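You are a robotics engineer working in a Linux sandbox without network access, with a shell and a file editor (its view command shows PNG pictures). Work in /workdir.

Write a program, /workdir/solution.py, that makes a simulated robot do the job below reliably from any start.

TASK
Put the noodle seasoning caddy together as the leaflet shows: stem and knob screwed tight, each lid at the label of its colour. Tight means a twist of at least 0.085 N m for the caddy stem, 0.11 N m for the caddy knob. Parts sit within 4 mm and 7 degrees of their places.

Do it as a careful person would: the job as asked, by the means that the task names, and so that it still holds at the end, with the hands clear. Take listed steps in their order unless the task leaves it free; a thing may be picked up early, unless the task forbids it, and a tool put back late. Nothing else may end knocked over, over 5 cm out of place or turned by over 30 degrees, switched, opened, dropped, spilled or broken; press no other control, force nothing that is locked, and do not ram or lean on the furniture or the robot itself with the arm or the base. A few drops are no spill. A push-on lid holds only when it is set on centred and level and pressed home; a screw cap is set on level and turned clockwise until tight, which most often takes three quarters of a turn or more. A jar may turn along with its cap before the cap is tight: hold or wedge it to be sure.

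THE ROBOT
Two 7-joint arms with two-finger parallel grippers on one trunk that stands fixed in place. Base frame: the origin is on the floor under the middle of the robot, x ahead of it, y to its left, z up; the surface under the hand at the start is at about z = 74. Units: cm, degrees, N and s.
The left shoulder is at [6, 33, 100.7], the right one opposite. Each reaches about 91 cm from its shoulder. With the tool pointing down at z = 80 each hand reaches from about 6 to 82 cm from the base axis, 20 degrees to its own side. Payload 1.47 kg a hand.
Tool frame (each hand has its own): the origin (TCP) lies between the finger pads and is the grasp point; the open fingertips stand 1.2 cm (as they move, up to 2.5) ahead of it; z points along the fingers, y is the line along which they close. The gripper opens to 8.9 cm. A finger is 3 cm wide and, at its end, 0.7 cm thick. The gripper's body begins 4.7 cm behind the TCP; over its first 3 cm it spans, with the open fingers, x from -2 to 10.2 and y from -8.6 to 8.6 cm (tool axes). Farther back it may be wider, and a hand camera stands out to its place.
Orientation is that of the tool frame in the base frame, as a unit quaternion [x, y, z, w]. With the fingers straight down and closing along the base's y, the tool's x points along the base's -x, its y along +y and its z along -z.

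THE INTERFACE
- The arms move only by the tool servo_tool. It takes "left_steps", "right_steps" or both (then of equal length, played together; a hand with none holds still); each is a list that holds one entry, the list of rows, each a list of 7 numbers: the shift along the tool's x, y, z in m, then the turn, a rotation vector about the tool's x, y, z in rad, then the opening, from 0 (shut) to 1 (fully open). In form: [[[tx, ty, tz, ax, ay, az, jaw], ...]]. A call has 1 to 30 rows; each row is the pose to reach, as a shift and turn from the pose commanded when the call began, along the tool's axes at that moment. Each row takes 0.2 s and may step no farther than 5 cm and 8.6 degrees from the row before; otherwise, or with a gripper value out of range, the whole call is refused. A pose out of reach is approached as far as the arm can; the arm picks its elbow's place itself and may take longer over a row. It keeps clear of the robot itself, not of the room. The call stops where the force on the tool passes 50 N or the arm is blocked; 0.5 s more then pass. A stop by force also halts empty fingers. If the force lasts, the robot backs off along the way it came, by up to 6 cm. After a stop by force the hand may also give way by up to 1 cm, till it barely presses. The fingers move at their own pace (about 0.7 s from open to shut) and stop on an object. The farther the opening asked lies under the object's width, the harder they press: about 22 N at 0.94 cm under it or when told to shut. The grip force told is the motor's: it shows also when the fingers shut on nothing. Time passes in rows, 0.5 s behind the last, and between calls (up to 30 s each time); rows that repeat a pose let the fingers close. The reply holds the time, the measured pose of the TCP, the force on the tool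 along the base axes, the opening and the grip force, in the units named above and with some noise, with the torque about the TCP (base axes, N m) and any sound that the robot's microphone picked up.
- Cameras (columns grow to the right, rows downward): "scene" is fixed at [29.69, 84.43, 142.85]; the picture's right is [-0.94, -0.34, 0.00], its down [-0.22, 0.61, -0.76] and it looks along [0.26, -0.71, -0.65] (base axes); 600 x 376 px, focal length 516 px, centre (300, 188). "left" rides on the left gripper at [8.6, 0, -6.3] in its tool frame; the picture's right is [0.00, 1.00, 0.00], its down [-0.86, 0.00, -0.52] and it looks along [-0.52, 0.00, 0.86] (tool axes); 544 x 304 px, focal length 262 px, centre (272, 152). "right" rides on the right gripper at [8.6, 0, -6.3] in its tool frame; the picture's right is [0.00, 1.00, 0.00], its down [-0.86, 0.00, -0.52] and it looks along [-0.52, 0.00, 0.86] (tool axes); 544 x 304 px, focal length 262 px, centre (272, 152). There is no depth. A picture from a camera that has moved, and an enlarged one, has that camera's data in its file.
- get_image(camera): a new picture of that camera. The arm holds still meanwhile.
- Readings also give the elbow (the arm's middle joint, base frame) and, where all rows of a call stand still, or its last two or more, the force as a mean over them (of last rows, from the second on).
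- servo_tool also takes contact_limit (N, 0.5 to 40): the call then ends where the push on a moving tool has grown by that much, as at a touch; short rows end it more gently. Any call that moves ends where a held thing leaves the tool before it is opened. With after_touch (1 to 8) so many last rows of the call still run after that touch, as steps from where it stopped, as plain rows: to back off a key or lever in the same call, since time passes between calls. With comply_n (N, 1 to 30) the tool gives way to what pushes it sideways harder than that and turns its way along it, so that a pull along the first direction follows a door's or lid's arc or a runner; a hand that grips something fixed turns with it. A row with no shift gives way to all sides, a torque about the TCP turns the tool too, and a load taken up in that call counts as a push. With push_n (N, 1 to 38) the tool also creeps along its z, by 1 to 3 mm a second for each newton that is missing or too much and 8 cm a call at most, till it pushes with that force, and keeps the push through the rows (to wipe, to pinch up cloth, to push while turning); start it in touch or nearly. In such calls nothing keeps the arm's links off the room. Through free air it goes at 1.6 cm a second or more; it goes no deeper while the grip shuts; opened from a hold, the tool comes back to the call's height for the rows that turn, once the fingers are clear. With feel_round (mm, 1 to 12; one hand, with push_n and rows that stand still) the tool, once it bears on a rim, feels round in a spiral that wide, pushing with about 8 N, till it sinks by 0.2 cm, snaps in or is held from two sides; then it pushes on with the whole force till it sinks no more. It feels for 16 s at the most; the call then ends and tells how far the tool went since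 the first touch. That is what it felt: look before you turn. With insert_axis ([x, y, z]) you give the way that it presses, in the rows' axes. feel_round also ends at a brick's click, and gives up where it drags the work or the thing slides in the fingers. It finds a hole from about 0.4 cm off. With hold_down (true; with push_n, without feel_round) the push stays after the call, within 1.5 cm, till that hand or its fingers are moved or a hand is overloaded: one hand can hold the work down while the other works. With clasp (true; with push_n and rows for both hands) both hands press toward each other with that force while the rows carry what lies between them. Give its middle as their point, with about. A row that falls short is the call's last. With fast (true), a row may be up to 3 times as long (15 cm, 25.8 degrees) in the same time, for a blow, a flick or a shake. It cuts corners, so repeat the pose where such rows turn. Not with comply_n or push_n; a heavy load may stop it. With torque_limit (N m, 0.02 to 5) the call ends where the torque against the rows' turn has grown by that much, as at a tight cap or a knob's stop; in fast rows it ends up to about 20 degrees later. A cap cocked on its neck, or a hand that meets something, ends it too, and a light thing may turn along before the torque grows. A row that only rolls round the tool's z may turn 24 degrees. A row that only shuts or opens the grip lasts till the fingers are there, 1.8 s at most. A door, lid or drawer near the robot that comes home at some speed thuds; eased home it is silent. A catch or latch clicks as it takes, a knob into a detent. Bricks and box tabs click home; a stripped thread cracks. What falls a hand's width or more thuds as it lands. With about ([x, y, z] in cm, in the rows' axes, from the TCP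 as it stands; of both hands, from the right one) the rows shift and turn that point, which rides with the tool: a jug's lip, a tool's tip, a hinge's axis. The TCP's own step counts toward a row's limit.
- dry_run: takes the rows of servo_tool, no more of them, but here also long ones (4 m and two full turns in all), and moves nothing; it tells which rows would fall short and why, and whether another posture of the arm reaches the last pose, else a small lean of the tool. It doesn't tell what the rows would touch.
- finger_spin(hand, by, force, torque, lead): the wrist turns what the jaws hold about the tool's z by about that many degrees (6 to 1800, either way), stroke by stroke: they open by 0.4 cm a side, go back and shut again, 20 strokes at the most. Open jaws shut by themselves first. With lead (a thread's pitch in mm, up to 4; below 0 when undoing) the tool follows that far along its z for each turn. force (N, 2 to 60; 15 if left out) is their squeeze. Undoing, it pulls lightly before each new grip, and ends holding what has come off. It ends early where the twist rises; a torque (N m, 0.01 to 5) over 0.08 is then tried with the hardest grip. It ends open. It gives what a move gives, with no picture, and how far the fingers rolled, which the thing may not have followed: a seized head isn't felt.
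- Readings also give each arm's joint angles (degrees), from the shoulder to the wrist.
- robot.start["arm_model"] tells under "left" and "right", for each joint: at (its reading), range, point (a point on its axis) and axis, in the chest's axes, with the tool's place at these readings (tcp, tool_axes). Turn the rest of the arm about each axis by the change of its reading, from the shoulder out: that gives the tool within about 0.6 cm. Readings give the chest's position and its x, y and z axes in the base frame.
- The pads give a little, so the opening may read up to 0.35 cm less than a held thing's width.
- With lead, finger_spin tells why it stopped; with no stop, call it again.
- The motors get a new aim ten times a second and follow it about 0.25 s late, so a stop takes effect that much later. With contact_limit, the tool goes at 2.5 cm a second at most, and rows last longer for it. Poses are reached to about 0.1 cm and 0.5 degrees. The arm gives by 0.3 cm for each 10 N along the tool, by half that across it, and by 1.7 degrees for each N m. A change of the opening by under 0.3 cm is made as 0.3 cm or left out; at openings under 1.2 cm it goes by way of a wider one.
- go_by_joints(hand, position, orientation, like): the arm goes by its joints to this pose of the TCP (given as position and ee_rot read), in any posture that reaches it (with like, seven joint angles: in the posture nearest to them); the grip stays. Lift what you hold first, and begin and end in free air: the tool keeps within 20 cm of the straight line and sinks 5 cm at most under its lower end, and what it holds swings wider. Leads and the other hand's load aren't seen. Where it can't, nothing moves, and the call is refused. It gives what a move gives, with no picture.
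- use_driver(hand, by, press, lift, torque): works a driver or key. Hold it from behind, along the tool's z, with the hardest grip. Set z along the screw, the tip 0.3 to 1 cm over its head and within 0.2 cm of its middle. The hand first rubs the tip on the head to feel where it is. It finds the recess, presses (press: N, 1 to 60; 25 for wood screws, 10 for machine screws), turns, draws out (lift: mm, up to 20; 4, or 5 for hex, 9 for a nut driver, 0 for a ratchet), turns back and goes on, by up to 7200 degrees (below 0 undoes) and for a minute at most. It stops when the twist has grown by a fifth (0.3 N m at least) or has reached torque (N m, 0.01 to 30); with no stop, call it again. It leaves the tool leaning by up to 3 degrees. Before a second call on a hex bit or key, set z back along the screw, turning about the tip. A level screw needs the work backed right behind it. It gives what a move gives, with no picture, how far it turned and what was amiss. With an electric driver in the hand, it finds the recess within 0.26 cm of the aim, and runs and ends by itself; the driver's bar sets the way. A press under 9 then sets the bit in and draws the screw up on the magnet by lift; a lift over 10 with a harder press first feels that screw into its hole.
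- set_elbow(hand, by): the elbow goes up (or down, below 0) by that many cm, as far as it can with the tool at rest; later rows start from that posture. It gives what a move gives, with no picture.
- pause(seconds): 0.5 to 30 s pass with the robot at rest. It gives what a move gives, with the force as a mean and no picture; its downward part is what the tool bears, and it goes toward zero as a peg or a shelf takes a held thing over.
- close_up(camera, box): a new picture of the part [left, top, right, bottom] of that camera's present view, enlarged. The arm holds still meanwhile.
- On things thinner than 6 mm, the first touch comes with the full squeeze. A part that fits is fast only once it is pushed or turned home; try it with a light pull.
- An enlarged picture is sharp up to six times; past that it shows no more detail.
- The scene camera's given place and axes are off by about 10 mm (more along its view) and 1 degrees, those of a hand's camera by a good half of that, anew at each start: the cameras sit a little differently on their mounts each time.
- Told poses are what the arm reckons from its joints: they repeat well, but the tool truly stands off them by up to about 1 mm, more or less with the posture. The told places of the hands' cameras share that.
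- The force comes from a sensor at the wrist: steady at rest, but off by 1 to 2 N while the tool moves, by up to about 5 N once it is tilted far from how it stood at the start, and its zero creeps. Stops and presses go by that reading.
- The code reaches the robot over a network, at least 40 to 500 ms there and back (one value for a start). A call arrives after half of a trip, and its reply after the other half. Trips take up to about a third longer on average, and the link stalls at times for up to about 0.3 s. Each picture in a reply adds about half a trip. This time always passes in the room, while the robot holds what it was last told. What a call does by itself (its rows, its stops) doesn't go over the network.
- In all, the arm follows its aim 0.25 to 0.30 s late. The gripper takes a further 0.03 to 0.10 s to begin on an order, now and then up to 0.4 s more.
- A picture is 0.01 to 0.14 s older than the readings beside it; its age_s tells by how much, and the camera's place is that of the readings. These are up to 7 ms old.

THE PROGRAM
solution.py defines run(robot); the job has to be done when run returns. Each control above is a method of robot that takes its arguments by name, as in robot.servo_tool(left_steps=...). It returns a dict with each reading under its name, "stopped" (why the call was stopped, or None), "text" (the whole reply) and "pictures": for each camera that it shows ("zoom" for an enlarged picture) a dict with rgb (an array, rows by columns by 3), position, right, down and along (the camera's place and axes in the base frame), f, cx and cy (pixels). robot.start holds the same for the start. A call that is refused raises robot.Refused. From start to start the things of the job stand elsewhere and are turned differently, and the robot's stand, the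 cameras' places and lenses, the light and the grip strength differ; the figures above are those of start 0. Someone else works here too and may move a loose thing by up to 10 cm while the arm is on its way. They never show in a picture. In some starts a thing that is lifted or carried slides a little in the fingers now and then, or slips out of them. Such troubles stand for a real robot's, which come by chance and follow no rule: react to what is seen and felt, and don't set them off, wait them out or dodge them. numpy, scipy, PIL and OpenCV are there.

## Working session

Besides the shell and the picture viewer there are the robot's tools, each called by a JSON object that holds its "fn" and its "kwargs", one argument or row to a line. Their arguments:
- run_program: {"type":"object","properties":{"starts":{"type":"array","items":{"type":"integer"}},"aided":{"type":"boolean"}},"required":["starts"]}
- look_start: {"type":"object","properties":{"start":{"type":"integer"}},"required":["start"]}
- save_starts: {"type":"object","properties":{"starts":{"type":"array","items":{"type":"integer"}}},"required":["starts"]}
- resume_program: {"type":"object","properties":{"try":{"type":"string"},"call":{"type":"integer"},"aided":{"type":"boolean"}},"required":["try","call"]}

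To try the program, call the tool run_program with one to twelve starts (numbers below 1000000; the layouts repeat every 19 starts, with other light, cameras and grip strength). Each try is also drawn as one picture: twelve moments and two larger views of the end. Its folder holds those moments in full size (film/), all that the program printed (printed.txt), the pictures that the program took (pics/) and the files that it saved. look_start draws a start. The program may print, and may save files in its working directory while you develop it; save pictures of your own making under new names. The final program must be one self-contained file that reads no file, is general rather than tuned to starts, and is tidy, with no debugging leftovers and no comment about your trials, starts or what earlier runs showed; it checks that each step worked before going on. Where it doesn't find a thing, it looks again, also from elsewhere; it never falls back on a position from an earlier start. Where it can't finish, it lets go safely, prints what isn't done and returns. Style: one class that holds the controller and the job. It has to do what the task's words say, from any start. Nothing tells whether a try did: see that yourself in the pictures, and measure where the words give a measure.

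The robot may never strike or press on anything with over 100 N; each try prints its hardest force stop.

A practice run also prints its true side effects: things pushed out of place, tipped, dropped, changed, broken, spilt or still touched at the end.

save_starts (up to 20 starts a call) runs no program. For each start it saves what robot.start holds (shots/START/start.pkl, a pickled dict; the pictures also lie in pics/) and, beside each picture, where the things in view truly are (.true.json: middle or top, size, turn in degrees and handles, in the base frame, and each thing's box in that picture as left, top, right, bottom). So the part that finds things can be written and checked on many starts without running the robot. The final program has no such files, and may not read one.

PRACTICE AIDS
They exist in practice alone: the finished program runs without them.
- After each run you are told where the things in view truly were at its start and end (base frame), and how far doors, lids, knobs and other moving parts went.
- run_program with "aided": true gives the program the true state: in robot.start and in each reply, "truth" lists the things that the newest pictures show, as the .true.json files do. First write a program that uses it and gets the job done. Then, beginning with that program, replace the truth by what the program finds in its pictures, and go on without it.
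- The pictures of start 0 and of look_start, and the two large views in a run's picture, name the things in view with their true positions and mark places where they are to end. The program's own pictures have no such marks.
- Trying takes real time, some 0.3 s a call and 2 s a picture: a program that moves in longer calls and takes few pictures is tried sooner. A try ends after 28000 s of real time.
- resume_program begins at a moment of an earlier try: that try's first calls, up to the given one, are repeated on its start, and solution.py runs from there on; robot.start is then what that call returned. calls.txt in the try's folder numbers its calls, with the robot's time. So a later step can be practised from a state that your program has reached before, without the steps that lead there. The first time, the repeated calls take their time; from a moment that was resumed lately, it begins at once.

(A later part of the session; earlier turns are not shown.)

```bash
cd /workdir && ls && wc -l src/*.py && cat mk.sh && cat dev/shim.py dev/full.py
```

```text
dev
lay.py
mk.sh
mont.py
pics
runs
shots
solution.py
src
start0
v
   89 src/1_geom.py
   74 src/2_shapes.py
  217 src/3_vision.py
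  296 src/4_find.py
  115 src/5_hand.py
  178 src/6_plan.py
  194 src/7_robot.py
  197 src/8_look.py
  350 src/9_job.py
 1710 total
#!/bin/sh
cd /workdir; cat src/[1-9]_*.py "$@" > solution.py; python -c "import ast;ast.parse(open('solution.py').read())"

# ---- dev shim
import pickle,time,traceback
np.set_printoptions(precision=2,suppress=True,linewidth=200)
LOGF=open('log.txt','w');TRUTH={};VIEWS=[];B=[None]
def log(*a):
    print(f"[{B[0].readings['clock']:.0f}]",*a,file=LOGF,flush=True)
def kindof(n):
    for k in PAINTS+('tray','stem','knob','block','leaflet','spoon','pot'):
        if k in n:return k
def true_mid(kind,pose):
    return carry(pose,{'spoon':(0,0,-2.45),'leaflet':(9.65,0,13.3),'tray':(0,0,1.5),'block':(0,0,3.9),'stem':(0,0,6.25),'knob':(0,0,1.7),'pot':(0,0,3.4)}.get(kind,(0,0,.8)))
def true_err(kind,pose):
    c=true_mid(kind,pose);L=[np.array(t['centre']) for t in B[0].readings.get('truth',[]) if kindof(t['name'])==kind]
    return min((c-x for x in L),key=np.linalg.norm) if L else None
def wrap_method(name,after):
    f=getattr(CaddyBuilder,name)
    def g(self,*a,**k):
        r=f(self,*a,**k);after(self,r,*a,**k);return r
    setattr(CaddyBuilder,name,g)
MINY=[0]
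def _call(self,r,control,**k):
    MINY[0]=min(MINY[0],self.readings['right_elbow'][1] if self.readings['clock']>12 else 0)
    odd=[l for l in r['text'].split('\n') if 'leant' in l or ('out of reach' in l and control!='set_elbow') or 'sound' in l or 'heard' in l]
    if (r.get('stopped') and 'as much as was asked' not in r['stopped'] and 'sank' not in r['stopped']) or odd: log('  call',control,r.get('stopped'),odd)
    for t in r.get('truth',[]):TRUTH[t['name'],tuple(t['centre'])]=t
wrap_method('call',_call)
def _look(self,v,hand,*a):
    VIEWS.append(dict(hand=hand,rgb=np.round(v.rgb*self.white[hand]).astype(np.uint8),told=v.told,pose=v.pose,f=v.f,centre=v.centre,blockers=v.blockers,tool=self.tool(hand),clock=self.readings['clock'],zoom=bool(a),truth=self.readings.get('truth'),
       things=[(t.kind,t.pose.copy()) for t in self.things()],load=self.load and (self.load.kind,self.load.pose.copy())));v.n=len(VIEWS)-1
wrap_method('look',_look)
_fit=fit;LAST=[None];ALL=[]
def fit(*a,**k):
    LAST[0]=_fit(*a,**k);ALL.append(LAST[0]);del ALL[:-60];return LAST[0]
wrap_method('refit',lambda self,r,thing,views,shift:log('  refit',thing.kind,[views.n],r,f'{LAST[0].support:.2f}',thing.pose[:3,3],'err',true_err(thing.kind,thing.pose)))
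wrap_method('recognise',lambda self,r,views:log('recognise',[v.n for v in views][::7],'missing',r,' '.join(f"{t.kind}({t.pose[0,3]:.0f},{t.pose[1,3]:.0f})" for t in self.things() if not hasattr(t,'filled'))))
wrap_method('find_tray',lambda self,r,views:log('  tray',[v.n for v in views][::7],r,f'{max([f.support for f in ALL[-4:] if self.tray and f.pose is self.tray.pose]+[0]):.2f}',self.tray and (self.tray.pose[:2,3],round(bearing(self.tray.pose[:3,0]),1),true_err('tray',self.tray.pose))))
wrap_method('feels_open',lambda self,r,p:log('PRINT feels_open',r))
wrap_method('route',lambda self,r,*a:len(r)>4 and log('PRINT detour',r))
wrap_method('calibrate',lambda self,r,h:log('mount',h,self.mount[h][:3,3],Rotation.from_matrix(self.mount[h][:3,:3]).as_rotvec(degrees=True)))
def dump(b):
    pickle.dump(dict(views=VIEWS,truth=list(TRUTH.values()),white=b.white,mount=b.mount,things=[(t.kind,t.pose) for t in b.things()],seats=[(s.kind,s.place,s.filled) for s in b.seats]),open('data.pkl','wb'))
    log('min right elbow y',MINY[0],'pictures',len(VIEWS))
def pre_method(name,before):
    f=getattr(CaddyBuilder,name)
    def g(self,*a,**k):
        before(self,*a,**k);return f(self,*a,**k)
    setattr(CaddyBuilder,name,g)
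def _plan(self,p):
    g=p.thing.pose@p.side@p.way.pose;y,l=yaw_and_lean(g)
    log('PLAN',p.thing.kind,stance_of(p.thing)[:4],p.thing.pose[:2,3],p.hand,'SEAT' if p.seat else 'SHIFT',p.goal[:2,3],f'worth {p.worth:.2f} w {p.way.width} open {p.way.opening:.1f} z {g[2,3]:.1f} yaw {y:.0f} lean',l.round(),'call',NC[0])
NC=[0]
def _count(self,*a,**k):NC[0]+=1
pre_method('call',_count)
pre_method('carry_out',_plan)
SUP=[0]
def _sl(self):self._old=self.load.pose.copy();ALL.clear()
pre_method('see_load',_sl)
def _sl2(self,r):
    SUP[0]=([f.support for f in ALL if np.allclose(f.pose,self.load_pose())]+[0])[0]
    d=self.load.pose[:3,3]-self._old[:3,3];log('  load',len(VIEWS)-1,f'{SUP[0]:.2f} d',d,'tilt',round(angle_between(self.load.pose[:3,2],self._old[:3,2]),1),'w',self.readings[self.load.hand+'_opening'],'err',true_err(self.load.kind,self.load_pose()))
wrap_method('see_load',_sl2)
wrap_method('feel_down',lambda self,r,h,*a,**k:self.load and log('  down',r,self.load_pose()[:3,3],self.readings[h+'_ft_force']))
wrap_method('press',lambda self,r,h,*a,**k:log('  press',a,k,self.load_pose()[:3,3] if self.load else self.tool(h)[:3,3],self.readings[h+'_ft_force']))
wrap_method('wiggle_in',lambda self,r,h:log('  wiggle',self.readings['stopped'],self.load_pose()[:3,3] if self.load else self.tool(h)[:3,3],self.readings[h+'_ft_force']))
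wrap_method('inspect',lambda self,r,t:log('  inspect',t.kind,len(VIEWS)-1,stance_of(t),t.pose[:3,3],'axis',t.pose[:3,2],f'{IDS[0].support:.2f}','err',true_err(t.kind,t.pose)))
_id=identify;IDS=[None]
def identify(*a):
    IDS[0]=_id(*a);return IDS[0]
def _ph(self,r,h,seat):
    log('  home',round(carry(self.tool(h),finger_points(0))[:,2].min()-85.3,2),self.readings[h+'_ft_force'])
wrap_method('push_home',_ph)
_c=CaddyBuilder.call
def _cc(self,c,**k):
    l=self.load
    try:return _c(self,c,**k)
    except RuntimeError:
        log('DROP',l.kind,f"after {self.readings['clock']-GT[0]:.1f}s",'from',l.origin[:3,3],'at',(self.tool(l.hand)@l.pose)[:3,3],'open',self.readings[l.hand+'_opening'],self.readings['stopped'],[x for x in self.readings['text'].split('\n') if 'thud' in x]);raise
CaddyBuilder.call=_cc
wrap_method('twist',lambda self,r,h,n:log('  twist',round(r,3),self.tool(h)[:3,3]))
wrap_method('call',lambda self,r,c,**k:c=='finger_spin' and log('  spin',r.get('fingers rolled'),self.tool(k['hand'])[:3,3]))
wrap_method('review_seats',lambda self,r,v:self.seats and log('  seats',''.join('-fD'[int(s.filled)+int(s.done)] for s in self.seats)))
pre_method('return_to',lambda self,s:log('PRINT return_to',s.kind))
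_t=CaddyBuilder.take;GT=[0]
def _tt(self,p):
    r=_t(self,p);GT[0]=self.readings['clock'];return r
CaddyBuilder.take=_tt
_print=print
def print(*a,**k):
    if 'file' not in k: log('PRINT',*a)
    _print(*a,**k)
def run(robot):
    b=B[0]=CaddyBuilder(robot)
    try: b.build()
    except Exception: log(traceback.format_exc());_print('CRASH')
    dump(b)
```

```bash
cd /workdir && cat src/1_*.py src/2_*.py src/3_*.py
```

```text
"""Puts the noodle seasoning caddy together: stem, knob, pots, lids, spoons.

Every part is found by matching its known shape to the hand cameras' pictures. Grasps are
chosen with a model of the hand, so that it keeps clear of everything else on the table.
Lengths are in cm, angles in degrees, forces in N and torques in N m.
"""
from collections import Counter
from functools import cache
from types import SimpleNamespace

import cv2
import numpy as np
from scipy.optimize import least_squares, linear_sum_assignment
from scipy.spatial.transform import Rotation

UP = np.array([0.0, 0.0, 1.0])
TABLE = 74.0


# ---------------------------------------------------------------- geometry

def unit(vector):
    return vector / np.maximum(np.linalg.norm(vector, axis=-1, keepdims=True), 1e-9)


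def dot(a, b):
    return (a * b).sum(axis=-1, keepdims=True)


def heading(angle):
    return np.array([np.cos(np.radians(angle)), np.sin(np.radians(angle)), 0.0])


def bearing(vector):
    return np.degrees(np.arctan2(vector[1], vector[0]))


def wrap(angle):
    return (angle + 180) % 360 - 180


def gap(a, b):
    """Distance between two points as seen from above."""
    return np.hypot(a[0] - b[0], a[1] - b[1])


def frame(position=(0, 0, 0), turn=(0, 0, 0)):
    """A pose as a 4 x 4 matrix, from a position and a rotation vector."""
    pose = np.eye(4)
    pose[:3, :3] = cv2.Rodrigues(np.radians(np.asarray(turn, float)))[0]
    pose[:3, 3] = position
    return pose


def carry(pose, points):
    return np.asarray(points, float) @ pose[:3, :3].T + pose[:3, 3]


def shifted(pose, shift):
    return frame(shift) @ pose


def angle_between(a, b):
    return np.degrees(np.arccos(np.clip(unit(a) @ unit(b), -1, 1)))


def tool_pose(position, yaw, lean=(0, 0)):
    """The tool pointing down with its camera toward yaw, its fingers then swung toward lean."""
    return frame(position, (lean[1], -lean[0], 0)) @ frame(turn=yaw * UP) @ np.diag([1, -1, -1, 1])


def yaw_and_lean(pose):
    lean = unit(pose[:2, 2]) * angle_between(pose[:3, 2], -UP)
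    return bearing((frame(turn=(-lean[1], lean[0], 0)) @ pose)[:3, 0]), lean


def circle(radius, z, count=32):
    angles = np.linspace(0, 2 * np.pi, count, endpoint=False)
    return np.column_stack([radius * np.cos(angles), radius * np.sin(angles), np.full(count, z)])


def lathe(*profile):
    """The corners of a convex turned piece, from (radius, z) pairs."""
    return np.vstack([circle(radius, z) for radius, z in profile])


def lattice(xs, ys, zs):
    return np.array([[x, y, z] for x in xs for y in ys for z in zs], float)

# ---------------------------------------------------------------- the parts

PAINTS = ("red", "yellow", "green", "blue")
PARTS = ("stem", "knob", *["pot"] * 4, *PAINTS, *["spoon"] * 4)
TRAY_TOP, STEM_SHOULDER, POT_HEIGHT, LID_PLUG, LID_HEIGHT = 1.6, 11.5, 6.8, 0.7, 1.6
SPOON_LENGTH, SPOON_HEAD = 6.9, 2.0
RINGS = lattice((-4.33, 4.33), (-4.33, 4.33), [TRAY_TOP])
LABELS = lattice((-4.3, 4.3), (-8.5, 8.5), [TRAY_TOP])
LEAFLET_FACE = frame(turn=(0, -62, 0))
LEAFLET_PLAN = carry(LEAFLET_FACE, [(1.2, -10.8, 0), (1.2, -19.9, 0), (10.4, -19.9, 0), (10.4, -10.8, 0)])


def shape(solids, marks=()):
    """Convex solids and flat outlines with their colours. An outline has its colour on its left."""
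    return SimpleNamespace(solids=solids, marks=marks)


def lid_shape(paint):
    return shape([(paint, lathe((2.15, 0), (2.35, 0.2), (2.35, LID_PLUG))),
                  (paint, lathe((2.75, LID_PLUG), (2.75, 1.5), (2.65, LID_HEIGHT)))],
                 [("hole", circle(0.93, 1.45))])


SHAPES = {
    "tray": shape([("wood", lattice((-9.03, 9.03), (-9.84, 9.84), (0.8, 1.2)))],
                  [("shine", bead + ring) for ring in RINGS for bead in (circle(3.14, 1.2), circle(2.84, 0.95)[::-1])]),
    "block": shape([("wood", lattice((-9, 9), (-3, 3), (0, 7.8)))]),
    "leaflet": shape([("paper", np.array([(x, y, z) for x, z in ((0, 0), (14, 26.5), (19.3, 0)) for y in (-21, 21)]))],
                     [("wood", LEAFLET_PLAN[::-1])]),
    "stem": shape([("metal", lathe((1.4, 0), (1.4, 0.35))),
                   ("metal", lathe((0.8, 0.35), (0.8, STEM_SHOULDER))),
                   ("metal", lathe((0.28, STEM_SHOULDER), (0.28, 12.4)))]),
    "knob": shape([("wood", lathe((1.2, 0), (1.2, 1.0))),
                   ("wood", lathe((1.2, 1.0), (1.8, 1.5), (1.8, 2.9), (1.3, 3.4)))]),
    "pot": shape([("glass", lathe((2.7, 0), (2.7, POT_HEIGHT)))],
                 [("glass", circle(2.45, POT_HEIGHT)[::-1])]),
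    "spoon": shape([("wood", lathe((1.25, 0), (1.25, 1.7), (0.95, SPOON_HEAD))),
                    ("wood", lathe((0.6, -0.8), (0.85, -0.55), (0.85, 0))),
                    ("metal", lathe((0.16, -5.1), (0.16, -0.8))),
                    ("metal", lathe((0.05, -SPOON_LENGTH), (0.45, -6.6), (0.65, -5.9), (0.45, -5.2)))]),
    **{paint: lid_shape(paint) for paint in PAINTS},
}


# How a part lies on its side: the height of its origin, and how steeply its axis rises.
# A lid doesn't stay so, but tips over to stand the right way up.
LYING = {"spoon": (1.24, 8), "stem": (1.42, -3), "knob": (1.8, 0), "pot": (2.7, 0), **dict.fromkeys(PAINTS, (3.2, 15))}
STANCES = {"spoon": ["lying"], "stem": ["standing", "lying"], "knob": ["standing", "lying", "upturned"],
           "pot": ["standing", "lying", "upturned"], **dict.fromkeys(PAINTS, ["standing", "upturned"])}


def corners_of(kind):
    return np.vstack([solid for _, solid in SHAPES[kind].solids])


def turned_over(kind):
    """The half turn that swaps a part's two ends."""
    return frame(corners_of(kind)[:, 2].max() * UP, (180, 0, 0))


def resting_pose(kind, stance, x=0, y=0, yaw=0):
    """How a thing rests on the table. One that lies has its lower end toward yaw."""
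    pose = frame((x, y, TABLE), yaw * UP)
    if stance == "lying":
        height, slope = LYING[kind]
        return pose @ frame(height * UP, (0, slope - 90, 0))
    return pose @ turned_over(kind) if stance == "upturned" else pose


def stance_of(thing):
    if thing.kind == "spoon" or abs(thing.pose[2, 2]) < 0.7:
        return "lying"
    return "standing" if thing.pose[2, 2] > 0 else "upturned"

# ---------------------------------------------------------------- seeing

HUES = {"red": (-2, 11), "wood": (24, 13), "yellow": (50, 10), "green": (125, 40), "blue": (215, 25)}


def ramp(value, low, high):
    return np.clip((value - low) / (high - low), 0, 1)


def likeness(colour, rgb):
    """How much each pixel looks like the colour, from 0 to 1. The bare table reads (1, 1, 1)."""
    hue, _, most = cv2.split(cv2.cvtColor(rgb, cv2.COLOR_RGB2HSV))
    least = rgb.min(axis=-1)
    saturation = (most - least) / (most + 0.06)
    if colour == "glass":
        red, green, blue = cv2.split(rgb)
        tint = np.minimum(green - (red + blue) / 2, green - red) / (green + 0.2)
        return ramp(tint, 0.008, 0.035) * ramp(saturation, 0.45, 0.3)
    if colour == "ink":
        return ramp(least, 0.8, 0.45)
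    if colour in ("metal", "shine", "paper"):
        return ramp(saturation, 0.45, 0.25) * ramp(least, 0.15, 0.4)
    if colour == "hole":
        return ramp(most, 0.9, 0.3)
    middle, spread = HUES[colour]
    return ramp(abs(wrap(hue - middle)), spread + 3, spread - 3) * ramp(saturation, 0.25, 0.45)


def table_colour(rgb):
    """The commonest bright and pale colour in a picture."""
    pixels = rgb[::4, ::4].reshape(-1, 3).astype(float)
    pale = np.ptp(pixels, axis=1) < 0.4 * pixels.max(axis=1)
    return np.median(pixels[pale & (pixels[:, 1] > np.median(pixels[:, 1]))], axis=0)


def make_view(picture, hand, white, mount, blockers):
    """A picture with its colour cast taken out. blockers are the solids of the hand that it may show."""
    told = frame(picture["position"])
    told[:3, :3] = np.column_stack([picture["right"], picture["down"], picture["along"]])
    rgb = np.minimum(picture["rgb"] / white, 250 / white.max()).astype(np.float32)
    return SimpleNamespace(rgb=rgb, told=told, pose=told @ mount,
                           f=picture["f"], centre=np.array([picture["cx"], picture["cy"]]) - 0.5,
                           size=np.array(picture["rgb"].shape[1::-1]), blockers=blockers, hand=hand, maps={})


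def project(view, points, camera=None):
    camera = view.pose if camera is None else camera
    local = (points - camera[:3, 3]) @ camera[:3, :3]
    return view.centre + view.f * local[..., :2] / np.maximum(local[..., 2:], 0.5)


def pixels_per_cm(view, point):
    return view.f / max((point - view.pose[:3, 3]) @ view.pose[:3, 2], 0.5)


def in_picture(view, pixels, margin=0):
    return ((pixels >= margin) & (pixels <= view.size - 1 - margin)).all(axis=-1)


def in_front(view, solid):
    """The corners of what lies in front of the camera of a convex solid."""
    depth = (solid - view.pose[:3, 3]) @ view.pose[:3, 2] - 0.5
    seen = depth >= 0
    share = depth[seen, None] / (depth[seen, None] - depth[~seen])
    cuts = solid[seen, None] + share[..., None] * (solid[~seen] - solid[seen, None])
    return np.vstack([solid[seen], cuts.reshape(-1, 3)])


def cover(view, solids, margin=0):
    """For each pixel the top of the highest of these solids that it shows, or 0; margin widens them."""
    tops = np.zeros(view.size[::-1], np.float32)
    for solid in sorted(solids, key=lambda solid: solid[:, 2].max()):
        corners = in_front(view, solid)
        if len(corners):
            hull = cv2.convexHull(np.round(project(view, corners).clip(-2e4, 2e4)).astype(np.int32))
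            cv2.fillConvexPoly(tops, hull, solid[:, 2].max())
            cv2.polylines(tops, [hull], True, solid[:, 2].max(), int(2 * margin + 1))
    return tops


def solids_of(kind, pose):
    return [carry(pose, solid) for _, solid in SHAPES[kind].solids]


def hidden_under(view, kind, pose, hiders):
    """For each pixel the height under which the hand, or a solid that isn't behind the thing, hides it."""
    ray, margin = pose[:3, 3] - view.pose[:3, 3], 1 + view.f / 150
    farthest = (np.vstack(solids_of(kind, pose)) @ ray).max()
    nearer = [solid for solid in hiders if (solid @ ray).min() < farthest]
    return 2 * cover(view, view.blockers, margin) + cover(view, nearer, margin)


def outline(view, kind, pose, tops):
    """Points of a thing that should show as edges: places in its frame, picture normals, colours.

    tops holds for each pixel the height under which something else hides it.
    """
    form = SHAPES[kind]
    spacing = max(2.5, 0.15 * pixels_per_cm(view, pose[:3, 3]))
    flat = [project(view, solid).astype(np.float32) for solid in solids_of(kind, pose)]
    orders = [cv2.convexHull(pixels, clockwise=True, returnPoints=False)[:, 0] for pixels in flat]
    loops = [(colour, solid[order]) for (colour, solid), order in zip(form.solids, orders)]
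    found = []
    for index, (colour, loop) in enumerate(loops + list(form.marks)):
        loop = np.vstack([loop, loop[:1]])
        steps = np.diff(project(view, carry(pose, loop)), axis=0)
        run = np.r_[0, np.cumsum(np.linalg.norm(steps, axis=1))]
        stations = np.linspace(0, run[-1], int(np.clip(run[-1] / spacing, 8, 160)), endpoint=False)
        points = np.column_stack([np.interp(stations, run, column) for column in loop.T])
        edges = np.minimum(np.searchsorted(run, stations, "right") - 1, len(steps) - 1)
        normals = unit(steps[edges] @ [[0, 1], [-1, 0]])
        places = carry(pose, points)
        pixels = project(view, places)
        keep = in_picture(view, pixels, 2)
        keep[keep] = tops[tuple(np.round(pixels[keep]).astype(int).T[::-1])] < places[keep, 2] + 0.15
        for other, order in enumerate(orders):
            if other != index < len(loops):
                keep[keep] = [cv2.pointPolygonTest(flat[other][order], tuple(pixel), True) < -0.5
                              for pixel in pixels[keep] + normals[keep]]
        if keep.any():
            found.append((points[keep], normals[keep], colour))
    return found


def edge_strength(view, pixels, normals, colour, reach):
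    """For each pixel, how much of an edge of that colour lies at each half pixel along its normal."""
    offsets = np.arange(-2 * reach - 5, 2 * reach + 6) / 2
    places = (pixels[:, None] + offsets[:, None] * normals[:, None]).astype(np.float32)
    side = (0.7 * normals @ [[0, 1], [-1, 0]]).astype(np.float32)[:, None]
    rgb = sum(cv2.remap(view.rgb, places + k * side, None, cv2.INTER_LINEAR, borderMode=cv2.BORDER_REPLICATE)
              for k in (-1, 0, 1)) / 3
    change = rgb[:, 6:-4] - rgb[:, 4:-6]
    alike = likeness(colour, rgb)
    inner, outer = np.maximum(alike[:, :-10], alike[:, 2:-8]), np.minimum(alike[:, 10:], alike[:, 8:-2])
    if colour in ("metal", "paper"):
        return np.abs(change).max(axis=2) * (0.3 + 0.7 * inner)
    if colour == "shine":
        return np.maximum(-change.min(axis=2), 0) * (0.15 + 0.85 * inner * (1 - outer))
    if colour == "hole":
        return np.maximum(change.max(axis=2), 0)
    if colour == "glass":
        tint = np.maximum(change[..., 0] - 0.6 * change[..., 1], 0) * 4 * (0.15 + 0.85 * inner)
        return np.maximum(tint, 0.4 * np.abs(change).min(axis=2))
    return np.abs(change).max(axis=2) * (0.1 + 0.9 * inner * (1 - outer))


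def fit(views, kind, pose, freedoms, hiders=()):
    """Moves a thing until its outline lies on the edges in the views.

    freedoms holds one row for each way it may move: the likely shift and turn (base axes, about
    its origin). Gives the pose, the matches, and the share of the outline that found an edge: all
    told (support), and with its points counted by how much they tell about the freedoms (proof).
    """
    freedoms = np.asarray(freedoms, float)

    def placed(amounts):
        motion = amounts @ freedoms
        result = frame(turn=motion[3:]) @ pose
        result[:3, 3] = pose[:3, 3] + motion[:3]
        return result

    views = [view for view in views if in_picture(view, project(view, pose[:3, 3]), -60)]
    masks = [hidden_under(view, kind, pose, hiders) for view in views]
    amounts = np.zeros(len(freedoms))
    trials = np.random.default_rng(0).normal(size=(1200, len(freedoms))).clip(-2.5, 2.5)
    for doubt in (1.0, 0.35, 0.1, 0.0, 0.0):
        here, nudged = placed(amounts), [placed(amounts + 0.01 * way) for way in np.eye(len(freedoms))]
        groups = []
        for view, mask in zip(views, masks):
            for points, normals, colour in outline(view, kind, here, mask):
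                pixels = project(view, carry(here, points))
                slopes = np.column_stack([((project(view, carry(other, points)) - pixels) * normals).sum(axis=1)
                                          for other in nudged]) / 0.01
                groups.append((view, points, normals, colour, pixels, slopes))
        if sum(len(group[1]) for group in groups) < 12:
            return SimpleNamespace(pose=pose, support=0.0, proof=0.0, matches=[])
        slopes = np.vstack([group[5] for group in groups])
        typical = np.percentile(np.linalg.norm(slopes, axis=1), 80)
        reach = int(min(2.5 * doubt * typical, 70)) + 3
        strength = np.vstack([edge_strength(view, pixels, normals, colour, reach)
                              for view, _, normals, colour, pixels, _ in groups]).astype(np.float32)
        rows = np.arange(len(strength))
        if doubt:
            votes = cv2.GaussianBlur(strength / (strength + 0.08), (0, 1), max(1.0, 0.5 * doubt * typical))
            votes[:, [0, -1]] = np.median(votes)
            every = rows[::1 + len(rows) // 600]
            columns = np.round(2 * (doubt * trials @ slopes[every].T + reach)).astype(int).clip(0, 4 * reach)
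            scores = votes[every, columns].mean(axis=1) * (1 - 0.01 * ((amounts + doubt * trials) ** 2).mean(axis=1))
            amounts = amounts + doubt * trials[np.argsort(scores)[-5:]].mean(axis=0)
            continue
        peak = 1 + (strength * np.hanning(4 * reach + 9)[4:-4])[:, 1:-1].argmax(axis=1)
        before, top, after = (strength[rows, peak + k] for k in (-1, 0, 1))
        offsets = (peak + ((after - before) / (2 * np.maximum(2 * top - before - after, 1e-4))).clip(-1, 1)) / 2 - reach
        weights = top / (top + 0.05)
        step = least_squares(lambda s: np.r_[weights * (slopes @ s - offsets), 0.5 * (amounts + s)],
                             0 * amounts, loss="cauchy", f_scale=0.6).x
        amounts = amounts + step
    good = (np.abs(slopes @ step - offsets) < 1.5) & (top > 0.025)
    matches, first = [], 0
    for view, points, normals, _, pixels, _ in groups:
        span = slice(first, first + len(points))
        first += len(points)
        seen = pixels + offsets[span, None] * normals
        matches.append((view, points[good[span]], normals[good[span]], seen[good[span]]))
    proof = np.mean((good * weights) @ abs(slopes) / (abs(slopes).sum(axis=0) + 1e-6))
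    return SimpleNamespace(pose=placed(amounts), support=good.mean(), proof=proof, matches=matches)


def on_table(shift, turn=0.0):
    """The freedoms of a thing that may slide and turn on the table."""
    return np.diag([shift, shift, 0, 0, 0, turn])[[0, 1, 5] if turn else [0, 1]]


def anyhow(shift, turn):
    return np.diag([shift] * 3 + [turn] * 3)
```

```bash
cd /workdir && cat src/4_*.py src/5_*.py
```

```text
# ---------------------------------------------------------------- finding things on the table

PLAINEST = ("tray", "leaflet", "block", *PAINTS, "pot", "knob", "spoon", "stem")
CELL, CORNER, CELLS = 0.3, np.array([15.0, -48.0]), (280, 420)
LABEL_SPOTS = lattice((-3, -1, 1, 3), (-0.6, 0.6), [0])


def spots(radii, heights, middle=(0, 0, 0)):
    return np.vstack([circle(radius, z, int(4 + 3 * radius)) for radius in radii for z in heights]) + middle


def border(half_x, half_y, z):
    along = np.linspace(-1, 1, 7)
    return np.vstack([lattice(half_x * along, (-half_y, half_y), [z]), lattice((-half_x, half_x), half_y * along, [z])])


# For each kind: the turns to try, and points round its foot with a colour that speaks for or against it.
PROBES = {
    "tray": (range(0, 180, 3), [
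        ("wood", 0.6, np.vstack([spots([1], [0], ring) for ring in RINGS] + [lattice([-8.2, 0, 8.2], [-6, 6], [1.6])])),
        ("paint", 0.5, np.vstack([label + LABEL_SPOTS for label in LABELS])),
        ("wood", -0.3, border(9.6, 10.4, 1.6))]),
    "block": (range(0, 180, 4), [
        ("wood", 1.0, np.vstack([border(8.4, 2.4, z) for z in (1, 7.5)])),
        ("wood", -0.5, border(10, 4, 7.5))]),
    "leaflet": (range(-45, 46, 2), [
        ("ink", 0.5, carry(LEAFLET_FACE, lattice((2, 4, 6, 8, 9.6), (-19, -16.6, -14, -11.6), [0]))),
        ("ink", 0.5, carry(LEAFLET_FACE, lattice((4.5, 16.5), (-17, -14, -7, -4, 4, 7, 14, 17), [0]))),
        ("ink", -1.0, carry(LEAFLET_FACE, lattice((0.3, 12.5), np.linspace(-20, 20, 9), [0]))),
        ("ink", -0.5, carry(LEAFLET_FACE, lattice((2, 8, 9.6), (-9, -1.5, 1.5, 9, 11.5, 19.5), [0])))]),
    "pot": ([0], [("glass", 1.0, spots((1, 2.3), (1, 3.5, 6.3))), ("glass", -0.5, spots([5], [3.5]))]),
    "stem": ([0], [("contrast", 1.0, spots([0.3], range(1, 12, 2))), ("contrast", -0.7, spots([2.5], (3, 9)))]),
    "lying stem": (range(0, 360, 4), [
        ("contrast", 0.8, np.vstack([lattice(range(-11, 1), [0], [1.2]), lattice([-0.2], (-1, 1), [1.4])])),
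        ("contrast", -0.8, np.vstack([lattice(range(-11, 1, 2), (-2.4, 2.4), [1]), lattice((-15, 2.5), [0], [1])]))]),
    "knob": ([0], [("wood", 1.0, spots((0.7, 1.5), [2.2])), ("wood", -0.7, spots([2.8], [2.2]))]),
    "spoon": (range(0, 360, 6), [
        ("wood", 0.8, spots([0.7], [1.4], (-0.8, 0, 0))),
        ("wood", -0.5, spots([2.4], [1.4], (-0.8, 0, 0))),
        ("contrast", 0.5, np.array([(x, 0, 0.9 if x < 4 else 0.3) for x in (1.5, 2.3, 3.1, 3.9, 4.7, 5.5, 6, 6.4)])),
        ("contrast", -0.3, lattice((3, 4.5), (-1.2, 1.2), [0.9]))]),
    **{paint: ([0], [(paint, 1.0, spots((1.5, 2.3), [1.6])), (paint, -0.7, spots([3.8], [1.6]))]) for paint in PAINTS},
}


def caddy_probes(seats):
    """Probes for a tray whose labels are known, and which these parts may partly hide."""
    lids = [seat for seat in seats if seat.kind in PAINTS]
    return range(0, 360, 3), [
        ("wood", 0.3, lattice([-8.2, 0, 8.2], [-6, 0, 6], [TRAY_TOP])), PROBES["tray"][1][-1],
        *((lid.kind, 0.2, label + LABEL_SPOTS) for lid, label in zip(lids, LABELS)),
        *((lid.kind, 0.2, carry(lid.place, spots([2], [LID_HEIGHT]))) for lid in lids if lid.filled)]


def colour_map(view, colour):
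    """The likeness of a whole picture. Bare metal is told by its contrast with what lies round it."""
    if colour not in view.maps:
        if colour == "contrast":
            grey = view.rgb.mean(axis=2)
            wide, narrow = (np.ones((2 * int(view.f / share) + 1,) * 2, np.uint8) for share in (24, 200))
            ground = cv2.morphologyEx(cv2.medianBlur(grey, 5), cv2.MORPH_CLOSE, wide)
            darker = 1 - cv2.morphologyEx(grey, cv2.MORPH_OPEN, narrow) / (ground + 0.01)
            view.maps[colour] = ramp(darker, 0.07, 0.25) * likeness("metal", view.rgb)
        elif colour == "paint":
            view.maps[colour] = np.max([colour_map(view, paint) for paint in PAINTS], axis=0)
        else:
            view.maps[colour] = likeness(colour, view.rgb)
    return view.maps[colour]


def plan_view(view, image, height):
    """What a picture shows of the level plane at that height over the table, cell by cell."""
    grid = np.array([[0, CELL, CORNER[0]], [CELL, 0, CORNER[1]], [0, 0, TABLE + height], [0, 0, 1]])
    lens = np.array([[view.f, 0, view.centre[0]], [0, view.f, view.centre[1]], [0, 0, 1]])
    return cv2.warpPerspective(image.astype(np.float32), lens @ np.linalg.inv(view.pose)[:3] @ grid, CELLS[::-1],
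                               flags=cv2.INTER_LINEAR | cv2.WARP_INVERSE_MAP)


def candidates(views, yaws, probes, explained=(), doubt=0):
    """The scores and places (x, y, yaw) that suit the probes best, leaving out the explained solids.

    doubt is taken off the scores, cell by cell.
    """
    free = [cover(view, [*view.blockers, *explained], view.f / 130) == 0 for view in views]
    planes, pad = {}, 90
    for colour, _, points in probes:
        for height in set(points[:, 2].round(1)):
            seen = sum(plan_view(view, mask, height) for view, mask in zip(views, free))
            shown = sum(plan_view(view, mask * colour_map(view, colour), height) for view, mask in zip(views, free))
            planes[colour, height] = np.pad(shown / (seen + 0.7), pad)
    best, turn = np.full(CELLS, -1, np.float32), np.zeros(CELLS)
    for yaw in yaws:
        score = np.zeros(CELLS, np.float32)
        for colour, weight, points in probes:
            starts = pad + np.round(carry(frame(turn=yaw * UP), points)[:, :2] / CELL).astype(int)
            score += weight / len(points) * sum(planes[colour, height][row:, column:][:CELLS[0], :CELLS[1]]
                                                for (row, column), height in zip(starts, points[:, 2].round(1)))
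        turn[score > best] = yaw
        best = np.maximum(best, score)
    best -= doubt
    found = []
    for _ in range(4):
        row, column = np.unravel_index(best.argmax(), CELLS)
        found.append((best[row, column], (*CORNER + CELL * np.array([row, column]), turn[row, column])))
        cv2.circle(best, (int(column), int(row)), 6, -1, -1)
    return found


def outside(places):
    """How far each cell lies outside the area that these places span."""
    away = np.ones(CELLS, np.uint8)
    cv2.fillConvexPoly(away, cv2.convexHull(((np.array(places)[:, :2] - CORNER) / CELL)[:, ::-1].astype(np.int32)), 0)
    return CELL * cv2.distanceTransform(away, cv2.DIST_L2, 5)


def unlikely(things):
    """For each cell, how unlikely a small part is there: far from all these things, or inside a big one."""
    corners = {id(thing): np.vstack(solids_of(thing.kind, thing.pose)) for thing in things}
    inside = [outside(corners[id(thing)]) < 1.2 for thing in things if thing.kind in ("leaflet", "block")]
    return 0.6 * ramp(outside(np.vstack(list(corners.values()))), 8, 30) + sum(inside)


def thing_at(kind, pose, moved=False):
    """checked: it is known for sure how the thing stands or lies. moved: the robot has set it down there."""
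    return SimpleNamespace(kind=kind, pose=pose, checked=False, moved=moved)


def hiders_of(thing, things):
    return [solid for other in things if other is not thing for solid in solids_of(other.kind, other.pose)]


def middle_of(thing):
    corners = np.vstack(solids_of(thing.kind, thing.pose))
    return (corners.min(axis=0) + corners.max(axis=0)) / 2


def pieces_of(thing):
    """The middles of a thing's pieces."""
    return np.array([solid.mean(axis=0) for solid in solids_of(thing.kind, thing.pose)])


def bulk_of(kind):
    """The colour and the corners of a thing's biggest piece."""
    return max(SHAPES[kind].solids, key=lambda piece: np.ptp(piece[1], axis=0).prod())


def heart_of(thing):
    return carry(thing.pose, bulk_of(thing.kind)[1].mean(axis=0))


def seems_gone(view, thing, things):
    """Whether a view shows a good part of the thing's place, but hardly any of its colour there."""
    colour, solid = bulk_of(thing.kind)
    corners = carry(thing.pose, solid)
    if colour in ("metal", "paper") or not in_picture(view, project(view, corners)).all():
        return False
    whole = cover(view, [corners]) > 0
    shown = whole & (cover(view, view.blockers + hiders_of(thing, things), 3) < corners[:, 2].mean())
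    return shown.sum() > 0.6 * whole.sum() and colour_map(view, colour)[shown].mean() < (0.1 if colour == "glass" else 0.25)


def sliding(thing, shift):
    """How a thing may have moved on the table. The turn of a round part that stands doesn't show."""
    turn = {"tray": 5, "block": 4, "leaflet": 2}.get(thing.kind, 10 * (stance_of(thing) == "lying"))
    return on_table(shift, turn * shift)


def find_all(views, kinds, known, refuted, exact, upset):
    """Finds one thing for each of the kinds, the plainest first, so that each explains its part of the views.

    refuted holds earlier finds that a close look didn't bear out. exact: the cameras have been measured.
    upset: parts may have fallen over.
    """
    found = []
    for kind in sorted(kinds, key=PLAINEST.index):
        explained = hiders_of(None, known + found)
        doubt = unlikely(known + found) if kind in ("knob", "stem", "spoon") else 0
        doubt += sum(0.3 * (outside([thing.pose[:3, 3]]) < 3) for thing in refuted if thing.kind == kind)
        sought = [(kind, STANCES.get(kind, ["standing"])[0])] + [("lying stem", "lying")] * (upset and kind == "stem")
        guesses = [(score, thing_at(kind, resting_pose(kind, stance, *place))) for name, stance in sought
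                   for score, place in candidates(views, *PROBES[name], explained, doubt)]
        least = max(0.2, 0.65 * max(score for score, _ in guesses))
        fits = [(score, fit(views, kind, guess.pose, sliding(guess, 0.4), explained))
                for score, guess in guesses if score > least]
        score, best = max(fits, key=lambda pair: pair[0] * (pair[1].support + 0.1), default=(0, None))
        if best and (best.support > 0.3 or not exact or upset and kind in STANCES):
            found.append(thing_at(kind, best.pose))
    return found


def height_of(kind, pose):
    """How far the lowest point of a part's biggest piece is above the table."""
    return carry(pose, bulk_of(kind)[1])[:, 2].min() - TABLE


def is_propped(thing):
    """Whether a spoon lies on something. On the bare table it lies level on its head, or with its bowl down."""
    return thing.kind == "spoon" and not (-0.04 < thing.pose[2, 2] < 0.24 and thing.pose[2, 3] < TABLE + 1.9)


def rested(kind, pose):
    """A round part's pose kept out of the table, and with its x on top if it lies."""
    pose, axis = pose.copy(), pose[:3, 2]
    if stance_of(thing_at(kind, pose)) == "lying":
        pose[:3, 1] = unit(np.cross(axis, UP))
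        pose[:3, 0] = np.cross(pose[:3, 1], axis)
    return shifted(pose, max(-height_of(kind, pose), 0) * UP)


def best_fit(fits):
    return max(fits, key=lambda match: match.support)


def identify(views, thing, hiders):
    """Finds how a part rests by trying all its stances round its rough place. It may be propped up by something.

    A pot looks much the same from both ends, so it is taken to be the way round that it was thought to be.
    """
    kind, fits = thing.kind, []
    for stance in STANCES[kind]:
        for yaw in range(0, 360, 15 if kind == "spoon" else 30) if stance == "lying" else [0]:
            guess = thing_at(kind, resting_pose(kind, stance, yaw=yaw))
            guess.pose = shifted(guess.pose, (heart_of(thing) - heart_of(guess)) * (1, 1, 0))
            fits.append(fit(views, kind, guess.pose, sliding(guess, 0.45 if kind == "spoon" else 0.9), hiders))
    flat = thing_at(kind, best_fit(fits).pose)
    result = fit(views, kind, flat.pose, sliding(flat, 0.15), hiders)
    if kind == "spoon":
        tilting = np.vstack([sliding(flat, 0.25), [0, 0, 0.06, 0, 0, 0], [0, 0, 0, *3 * flat.pose[:3, 1]]])
        starts = [result.pose @ frame(turn=(0, -tilt, 0)) for tilt in (0, 8, 15, 22, 29)]
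        propped = best_fit(fit(views, kind, shifted(start, -height_of(kind, start) * UP), tilting, hiders) for start in starts)
        propped = fit(views, kind, propped.pose, tilting / 2, hiders)
        if abs(propped.pose[2, 2] - result.pose[2, 2]) > 0.08 or propped.support > result.support + 0.1:
            result = propped
    free = fit(views, kind, fit(views, kind, result.pose, anyhow(0.5, 6), hiders).pose, anyhow(0.2, 3), hiders)
    if free.support > result.support + 0.15:
        result = free
    if kind == "pot" and result.pose[:3, 2] @ thing.pose[:3, 2] < 0:
        result.pose = result.pose @ turned_over(kind)
    result.pose = rested(kind, result.pose)
    return result


def fit_held(views, kind, pose, tool):
    """Finds how a part sits in the fingers. It may have slid down or swivelled, if that suits the views better."""
    axes, lever = tool[:3, :3].T, pose[:3, 3] - carry(tool, (0, 0, 1.5))
    slides, turns = np.hstack([axes * [[0.2], [0.08], [0.2]], 0 * axes]), axes * [[0.6], [2.5], [0.6]]
    swivels = np.vstack([slides, np.hstack([np.cross(np.radians(turns), lever), turns])])
    usual = swivels if kind == "spoon" else slides
    result = fit(views, kind, pose, usual)
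    for rough, lead in ((usual, 0.02), (3 * swivels[[0, 2, 4]], 0.15)):
        starts = [fit(views, kind, shifted(pose, -depth * UP), rough).pose for depth in (0, 0.5, 1.0, 1.5, 2.0)]
        other = max((fit(views, kind, start, usual) for start in starts), key=lambda match: match.proof)
        if other.proof > result.proof + lead:
            result = other
    return result


def label_colours(views, tray):
    """The paint of the label beside each ring."""
    votes = np.zeros((len(LABELS), len(PAINTS)))
    for view in views:
        for index, label in enumerate(LABELS):
            pixels = project(view, carry(tray, label + lattice(np.linspace(-3, 3, 15), (-0.5, 0, 0.5), [0])))
            if in_picture(view, pixels).all():
                columns, rows = pixels.round().astype(int).T
                votes[index] += [colour_map(view, paint)[rows, columns].mean() for paint in PAINTS]
    return [PAINTS[index] for index in linear_sum_assignment(votes, maximize=True)[1]]


def camera_mount(views, things, others):
    """How a hand's camera really sits, from views of the same things from many sides; None if they disagree."""
    mount = np.eye(4)
    for shift in (1.0, 0.3):
        matches = []
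        for view in views:
            view.pose = view.told @ mount
            for index, thing in enumerate(things):
                hiders = hiders_of(thing, others)
                rough = fit([view], thing.kind, thing.pose, on_table(shift, 2 * (thing.kind == "tray")), hiders)
                fine = fit([view], thing.kind, rough.pose, anyhow(0.3, 1), hiders)
                matches += [(index, *match) for match in fine.matches if fine.support > 0.5]

        def misses(values):
            mount, moves = frame(values[:3], values[3:6]), values[7:].reshape(-1, 3)
            poses = [shifted(thing.pose, (x, y, values[6])) @ frame(turn=turn * UP)
                     for thing, (x, y, turn) in zip(things, moves)]
            return np.concatenate([values[:6], values[6:7] * 30, moves.ravel() * 0.3] + [
                dot(project(view, carry(poses[index], points), view.told @ mount) - seen, normals)[:, 0]
                for index, view, points, normals, seen in matches])

        result = least_squares(misses, np.zeros(7 + 3 * len(things)), loss="cauchy", f_scale=0.5)
        mount = frame(result.x[:3], result.x[3:6])
    agreed = len({id(match[1]) for match in matches}) >= len(views) - 1 and np.percentile(abs(result.fun), 90) < 1.2
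    return mount if agreed else None


# ---------------------------------------------------------------- the hand and the room it needs

HANDS = ("left", "right")
SHOULDER = {"left": np.array([6, 33, 100.7]), "right": np.array([6, -33, 100.7])}
UPPER_ARM, FOREARM, ELBOW_KINK, WRIST_BEHIND, WRIST_ASIDE = 29.7, 35.2, 12.6, 24.7, 7.6
OTHER, MIRROR = {"left": "right", "right": "left"}, {"left": 1, "right": -1}
LENS = frame((8.6, 0, -6.3), (0, -31.2, 0)) @ frame(turn=90 * UP)
OPEN, HIGH = 8.9, 106.0
PARKS = {"left": tool_pose((28, 56, 110), 45), "right": tool_pose((28, -34, 110), 0)}
SURVEY = {"left": ((44, 22), (72, 22), (72, 48), (44, 48)), "right": ((44, -20), (72, -20), (72, 2), (44, 2))}
# Views for measuring a camera: its roll and distance, and how far and which way the tool leans.
CALIBRATION = ((0, 32, 22, 0), (85, 35, 20, 90), (145, 32, 0, 0), (60, 40, 0, 0), (-30, 40, 0, 0), (-85, 32, 20, -90),
               (-145, 35, 0, 0))
PARKED_ARMS = {"left": ((0, 20), (17, 20), (42, 49), (42, 84), (0, 84)), "right": ((0, -22), (41, -27), (41, -64), (0, -64))}


def fingertip(opening):
    """How far the fingertips stand ahead of the TCP: they swing on links as they close."""
    return np.sqrt(5.5 ** 2 - (opening / 2 - 0.9) ** 2) - 2.95


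def finger_solids(opening):
    pad, tip = opening / 2, fingertip(opening)
    knee_y, knee_z = (np.interp(opening, (0, 3.3, 6.2, OPEN), ends)
                      for ends in ((5.2, 6.7, 7.9, 8.7), (-3.7, -4.4, -5.5, -6.8)))
    link = [(pad + 1.4, tip - 4.2), (knee_y, knee_z), (pad + 0.3, tip - 6.5), (5.2, knee_z - 2.6)]
    finger = [lattice((-1.65, 1.65), (pad, pad + 0.7), (tip - 4.05, tip)),
              lattice((-1.1, 1.1), (pad + 0.7, pad + 1.45), (tip - 4.2, tip - 0.9)),
              lattice((-1.45, 1.45), (pad, pad + 1.6), (-4.7, tip - 3.8)),
              np.array([(x, y, z) for x in (-0.8, 0.8) for y, z in link])]
    return finger + [solid * (1, -1, 1) for solid in finger]


def skin(corners, spacing):
    """Points all over the faces of a solid with eight corners, which come in a lattice's order."""
    block = np.reshape(corners, (2, 2, 2, 3))
    counts = [2 + int(np.linalg.norm(np.diff(block, axis=axis), axis=-1).max() / spacing) for axis in range(3)]
    shares = [np.linspace((1, 0), (0, 1), count) for count in counts]
    outer = np.ones(counts, bool)
    outer[1:-1, 1:-1, 1:-1] = False
    return np.einsum("ai,bj,ck,ijkx->abcx", *shares, block)[outer]


BODY = np.vstack([
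    skin([(x, y, z) for x0, x1 in ((-3.8, -2.1), (3.8, 2.8)) for y in (-5.2, 5.2)
          for x, z in ((x0, -15.5), (x1, -4.7))], 1.3),
    skin(lattice((-5.8, -3.3), (-1.75, 1.75), (-12.1, -8.1)), 1.2),
    skin([(x, y, z) for y in (-1.6, 1.6) for x, z in ((7.4, -7.9), (9.7, -6.3), (9.1, -9.9), (11.3, -8.6))], 1.2),
    np.linspace((3.7, 0, -11.5), (8, 0, -8.6), 6),
    *(circle(5, z, 16) for z in range(-30, -15, 2))])


@cache
def finger_points(*openings):
    """Points on the fingers at these openings, densest at their tips."""
    solids = [solid for opening in openings for solid in finger_solids(opening)]
    tips = [lattice(np.linspace(-1.65, 1.65, 12), side * (opening / 2 + np.array([0, 0.35, 0.7])), [fingertip(opening)])
            for opening in openings for side in (-1, 1)]
    return np.vstack([skin(solid, 1.1) for solid in solids] + tips)


def spare_reach(hand, poses):
    """How much farther the arm could stretch with the tool at these poses."""
    along = poses[..., :3, 2]
    line = poses[..., :3, 3] - WRIST_BEHIND * along - SHOULDER[hand]
    aside = np.linalg.norm(np.cross(line, along), axis=-1) - WRIST_ASIDE
    return UPPER_ARM + FOREARM - np.hypot(aside, dot(line, along)[..., 0])


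def within_reach(hand, poses, spare=0.4):
    """The poses, drawn level toward the shoulder as far as that is needed to reach them."""
    poses = poses.copy()
    for _ in range(8):
        inward = unit((SHOULDER[hand] - poses[..., :3, 3] + WRIST_BEHIND * poses[..., :3, 2]) * (1, 1, 0))
        poses[..., :3, 3] += np.maximum(spare - spare_reach(hand, poses), 0)[..., None] * inward
    return poses


def station_poses(hand, stations):
    """The tool poses, kept within reach, for rows of x, y, z, yaw and lean."""
    return within_reach(hand, np.array([tool_pose(row[:3], row[3], row[4:]) for row in stations]))


def posture(hand, poses):
    """Roughly how the arm stands at these poses with its elbow up.

    roll is the camera's direction, counted from straight away from the forearm: the joint ends near
    180. bend is the angle between forearm and tool, below 0 where the wrist would have to flip over.
    elbow is as far back as the elbow may swing if the tool rises from there.
    """
    across, closing, along, tcp = (poses[..., :3, column] for column in range(4))
    heel = tcp - WRIST_BEHIND * along
    forearm = unit(heel - SHOULDER[hand])
    for _ in range(4):
        ahead = unit(forearm - dot(forearm, along) * along)
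        wrist = heel - WRIST_ASIDE * ahead
        line = wrist - SHOULDER[hand]
        length = np.sqrt(dot(line, line))
        corner = np.arccos(((FOREARM ** 2 + length ** 2 - UPPER_ARM ** 2) / (2 * FOREARM * length)).clip(-1, 1))
        dip = corner + np.radians(ELBOW_KINK) - np.arcsin(line[..., 2:] / length)
        outward = unit(line * (1, 1, 0))
        forearm = outward * np.cos(dip) - UP * np.sin(dip)
    bend = np.degrees(np.arccos(dot(forearm, along).clip(-1, 1))) * np.sign(dot(ahead, outward) + 0.05)
    roll = np.degrees(np.arctan2(dot(ahead, closing), dot(ahead, across)))
    return SimpleNamespace(roll=roll[..., 0], bend=bend[..., 0], outward=outward, elbow=wrist - FOREARM * outward,
                           joints=np.stack([heel, wrist, wrist - 10 * forearm], axis=-2))


def viewpoint(target, yaw, lean, distance, off_axis=22.0):
    """The tool pose from which its camera sees the target that far off, above the fingers."""
    pose = tool_pose((0, 0, 0), yaw, lean)
    ray = np.array([-np.sin(np.radians(off_axis)), 0, np.cos(np.radians(off_axis))])
    return shifted(pose, target - carry(pose, LENS[:3, 3] + distance * ray))
```

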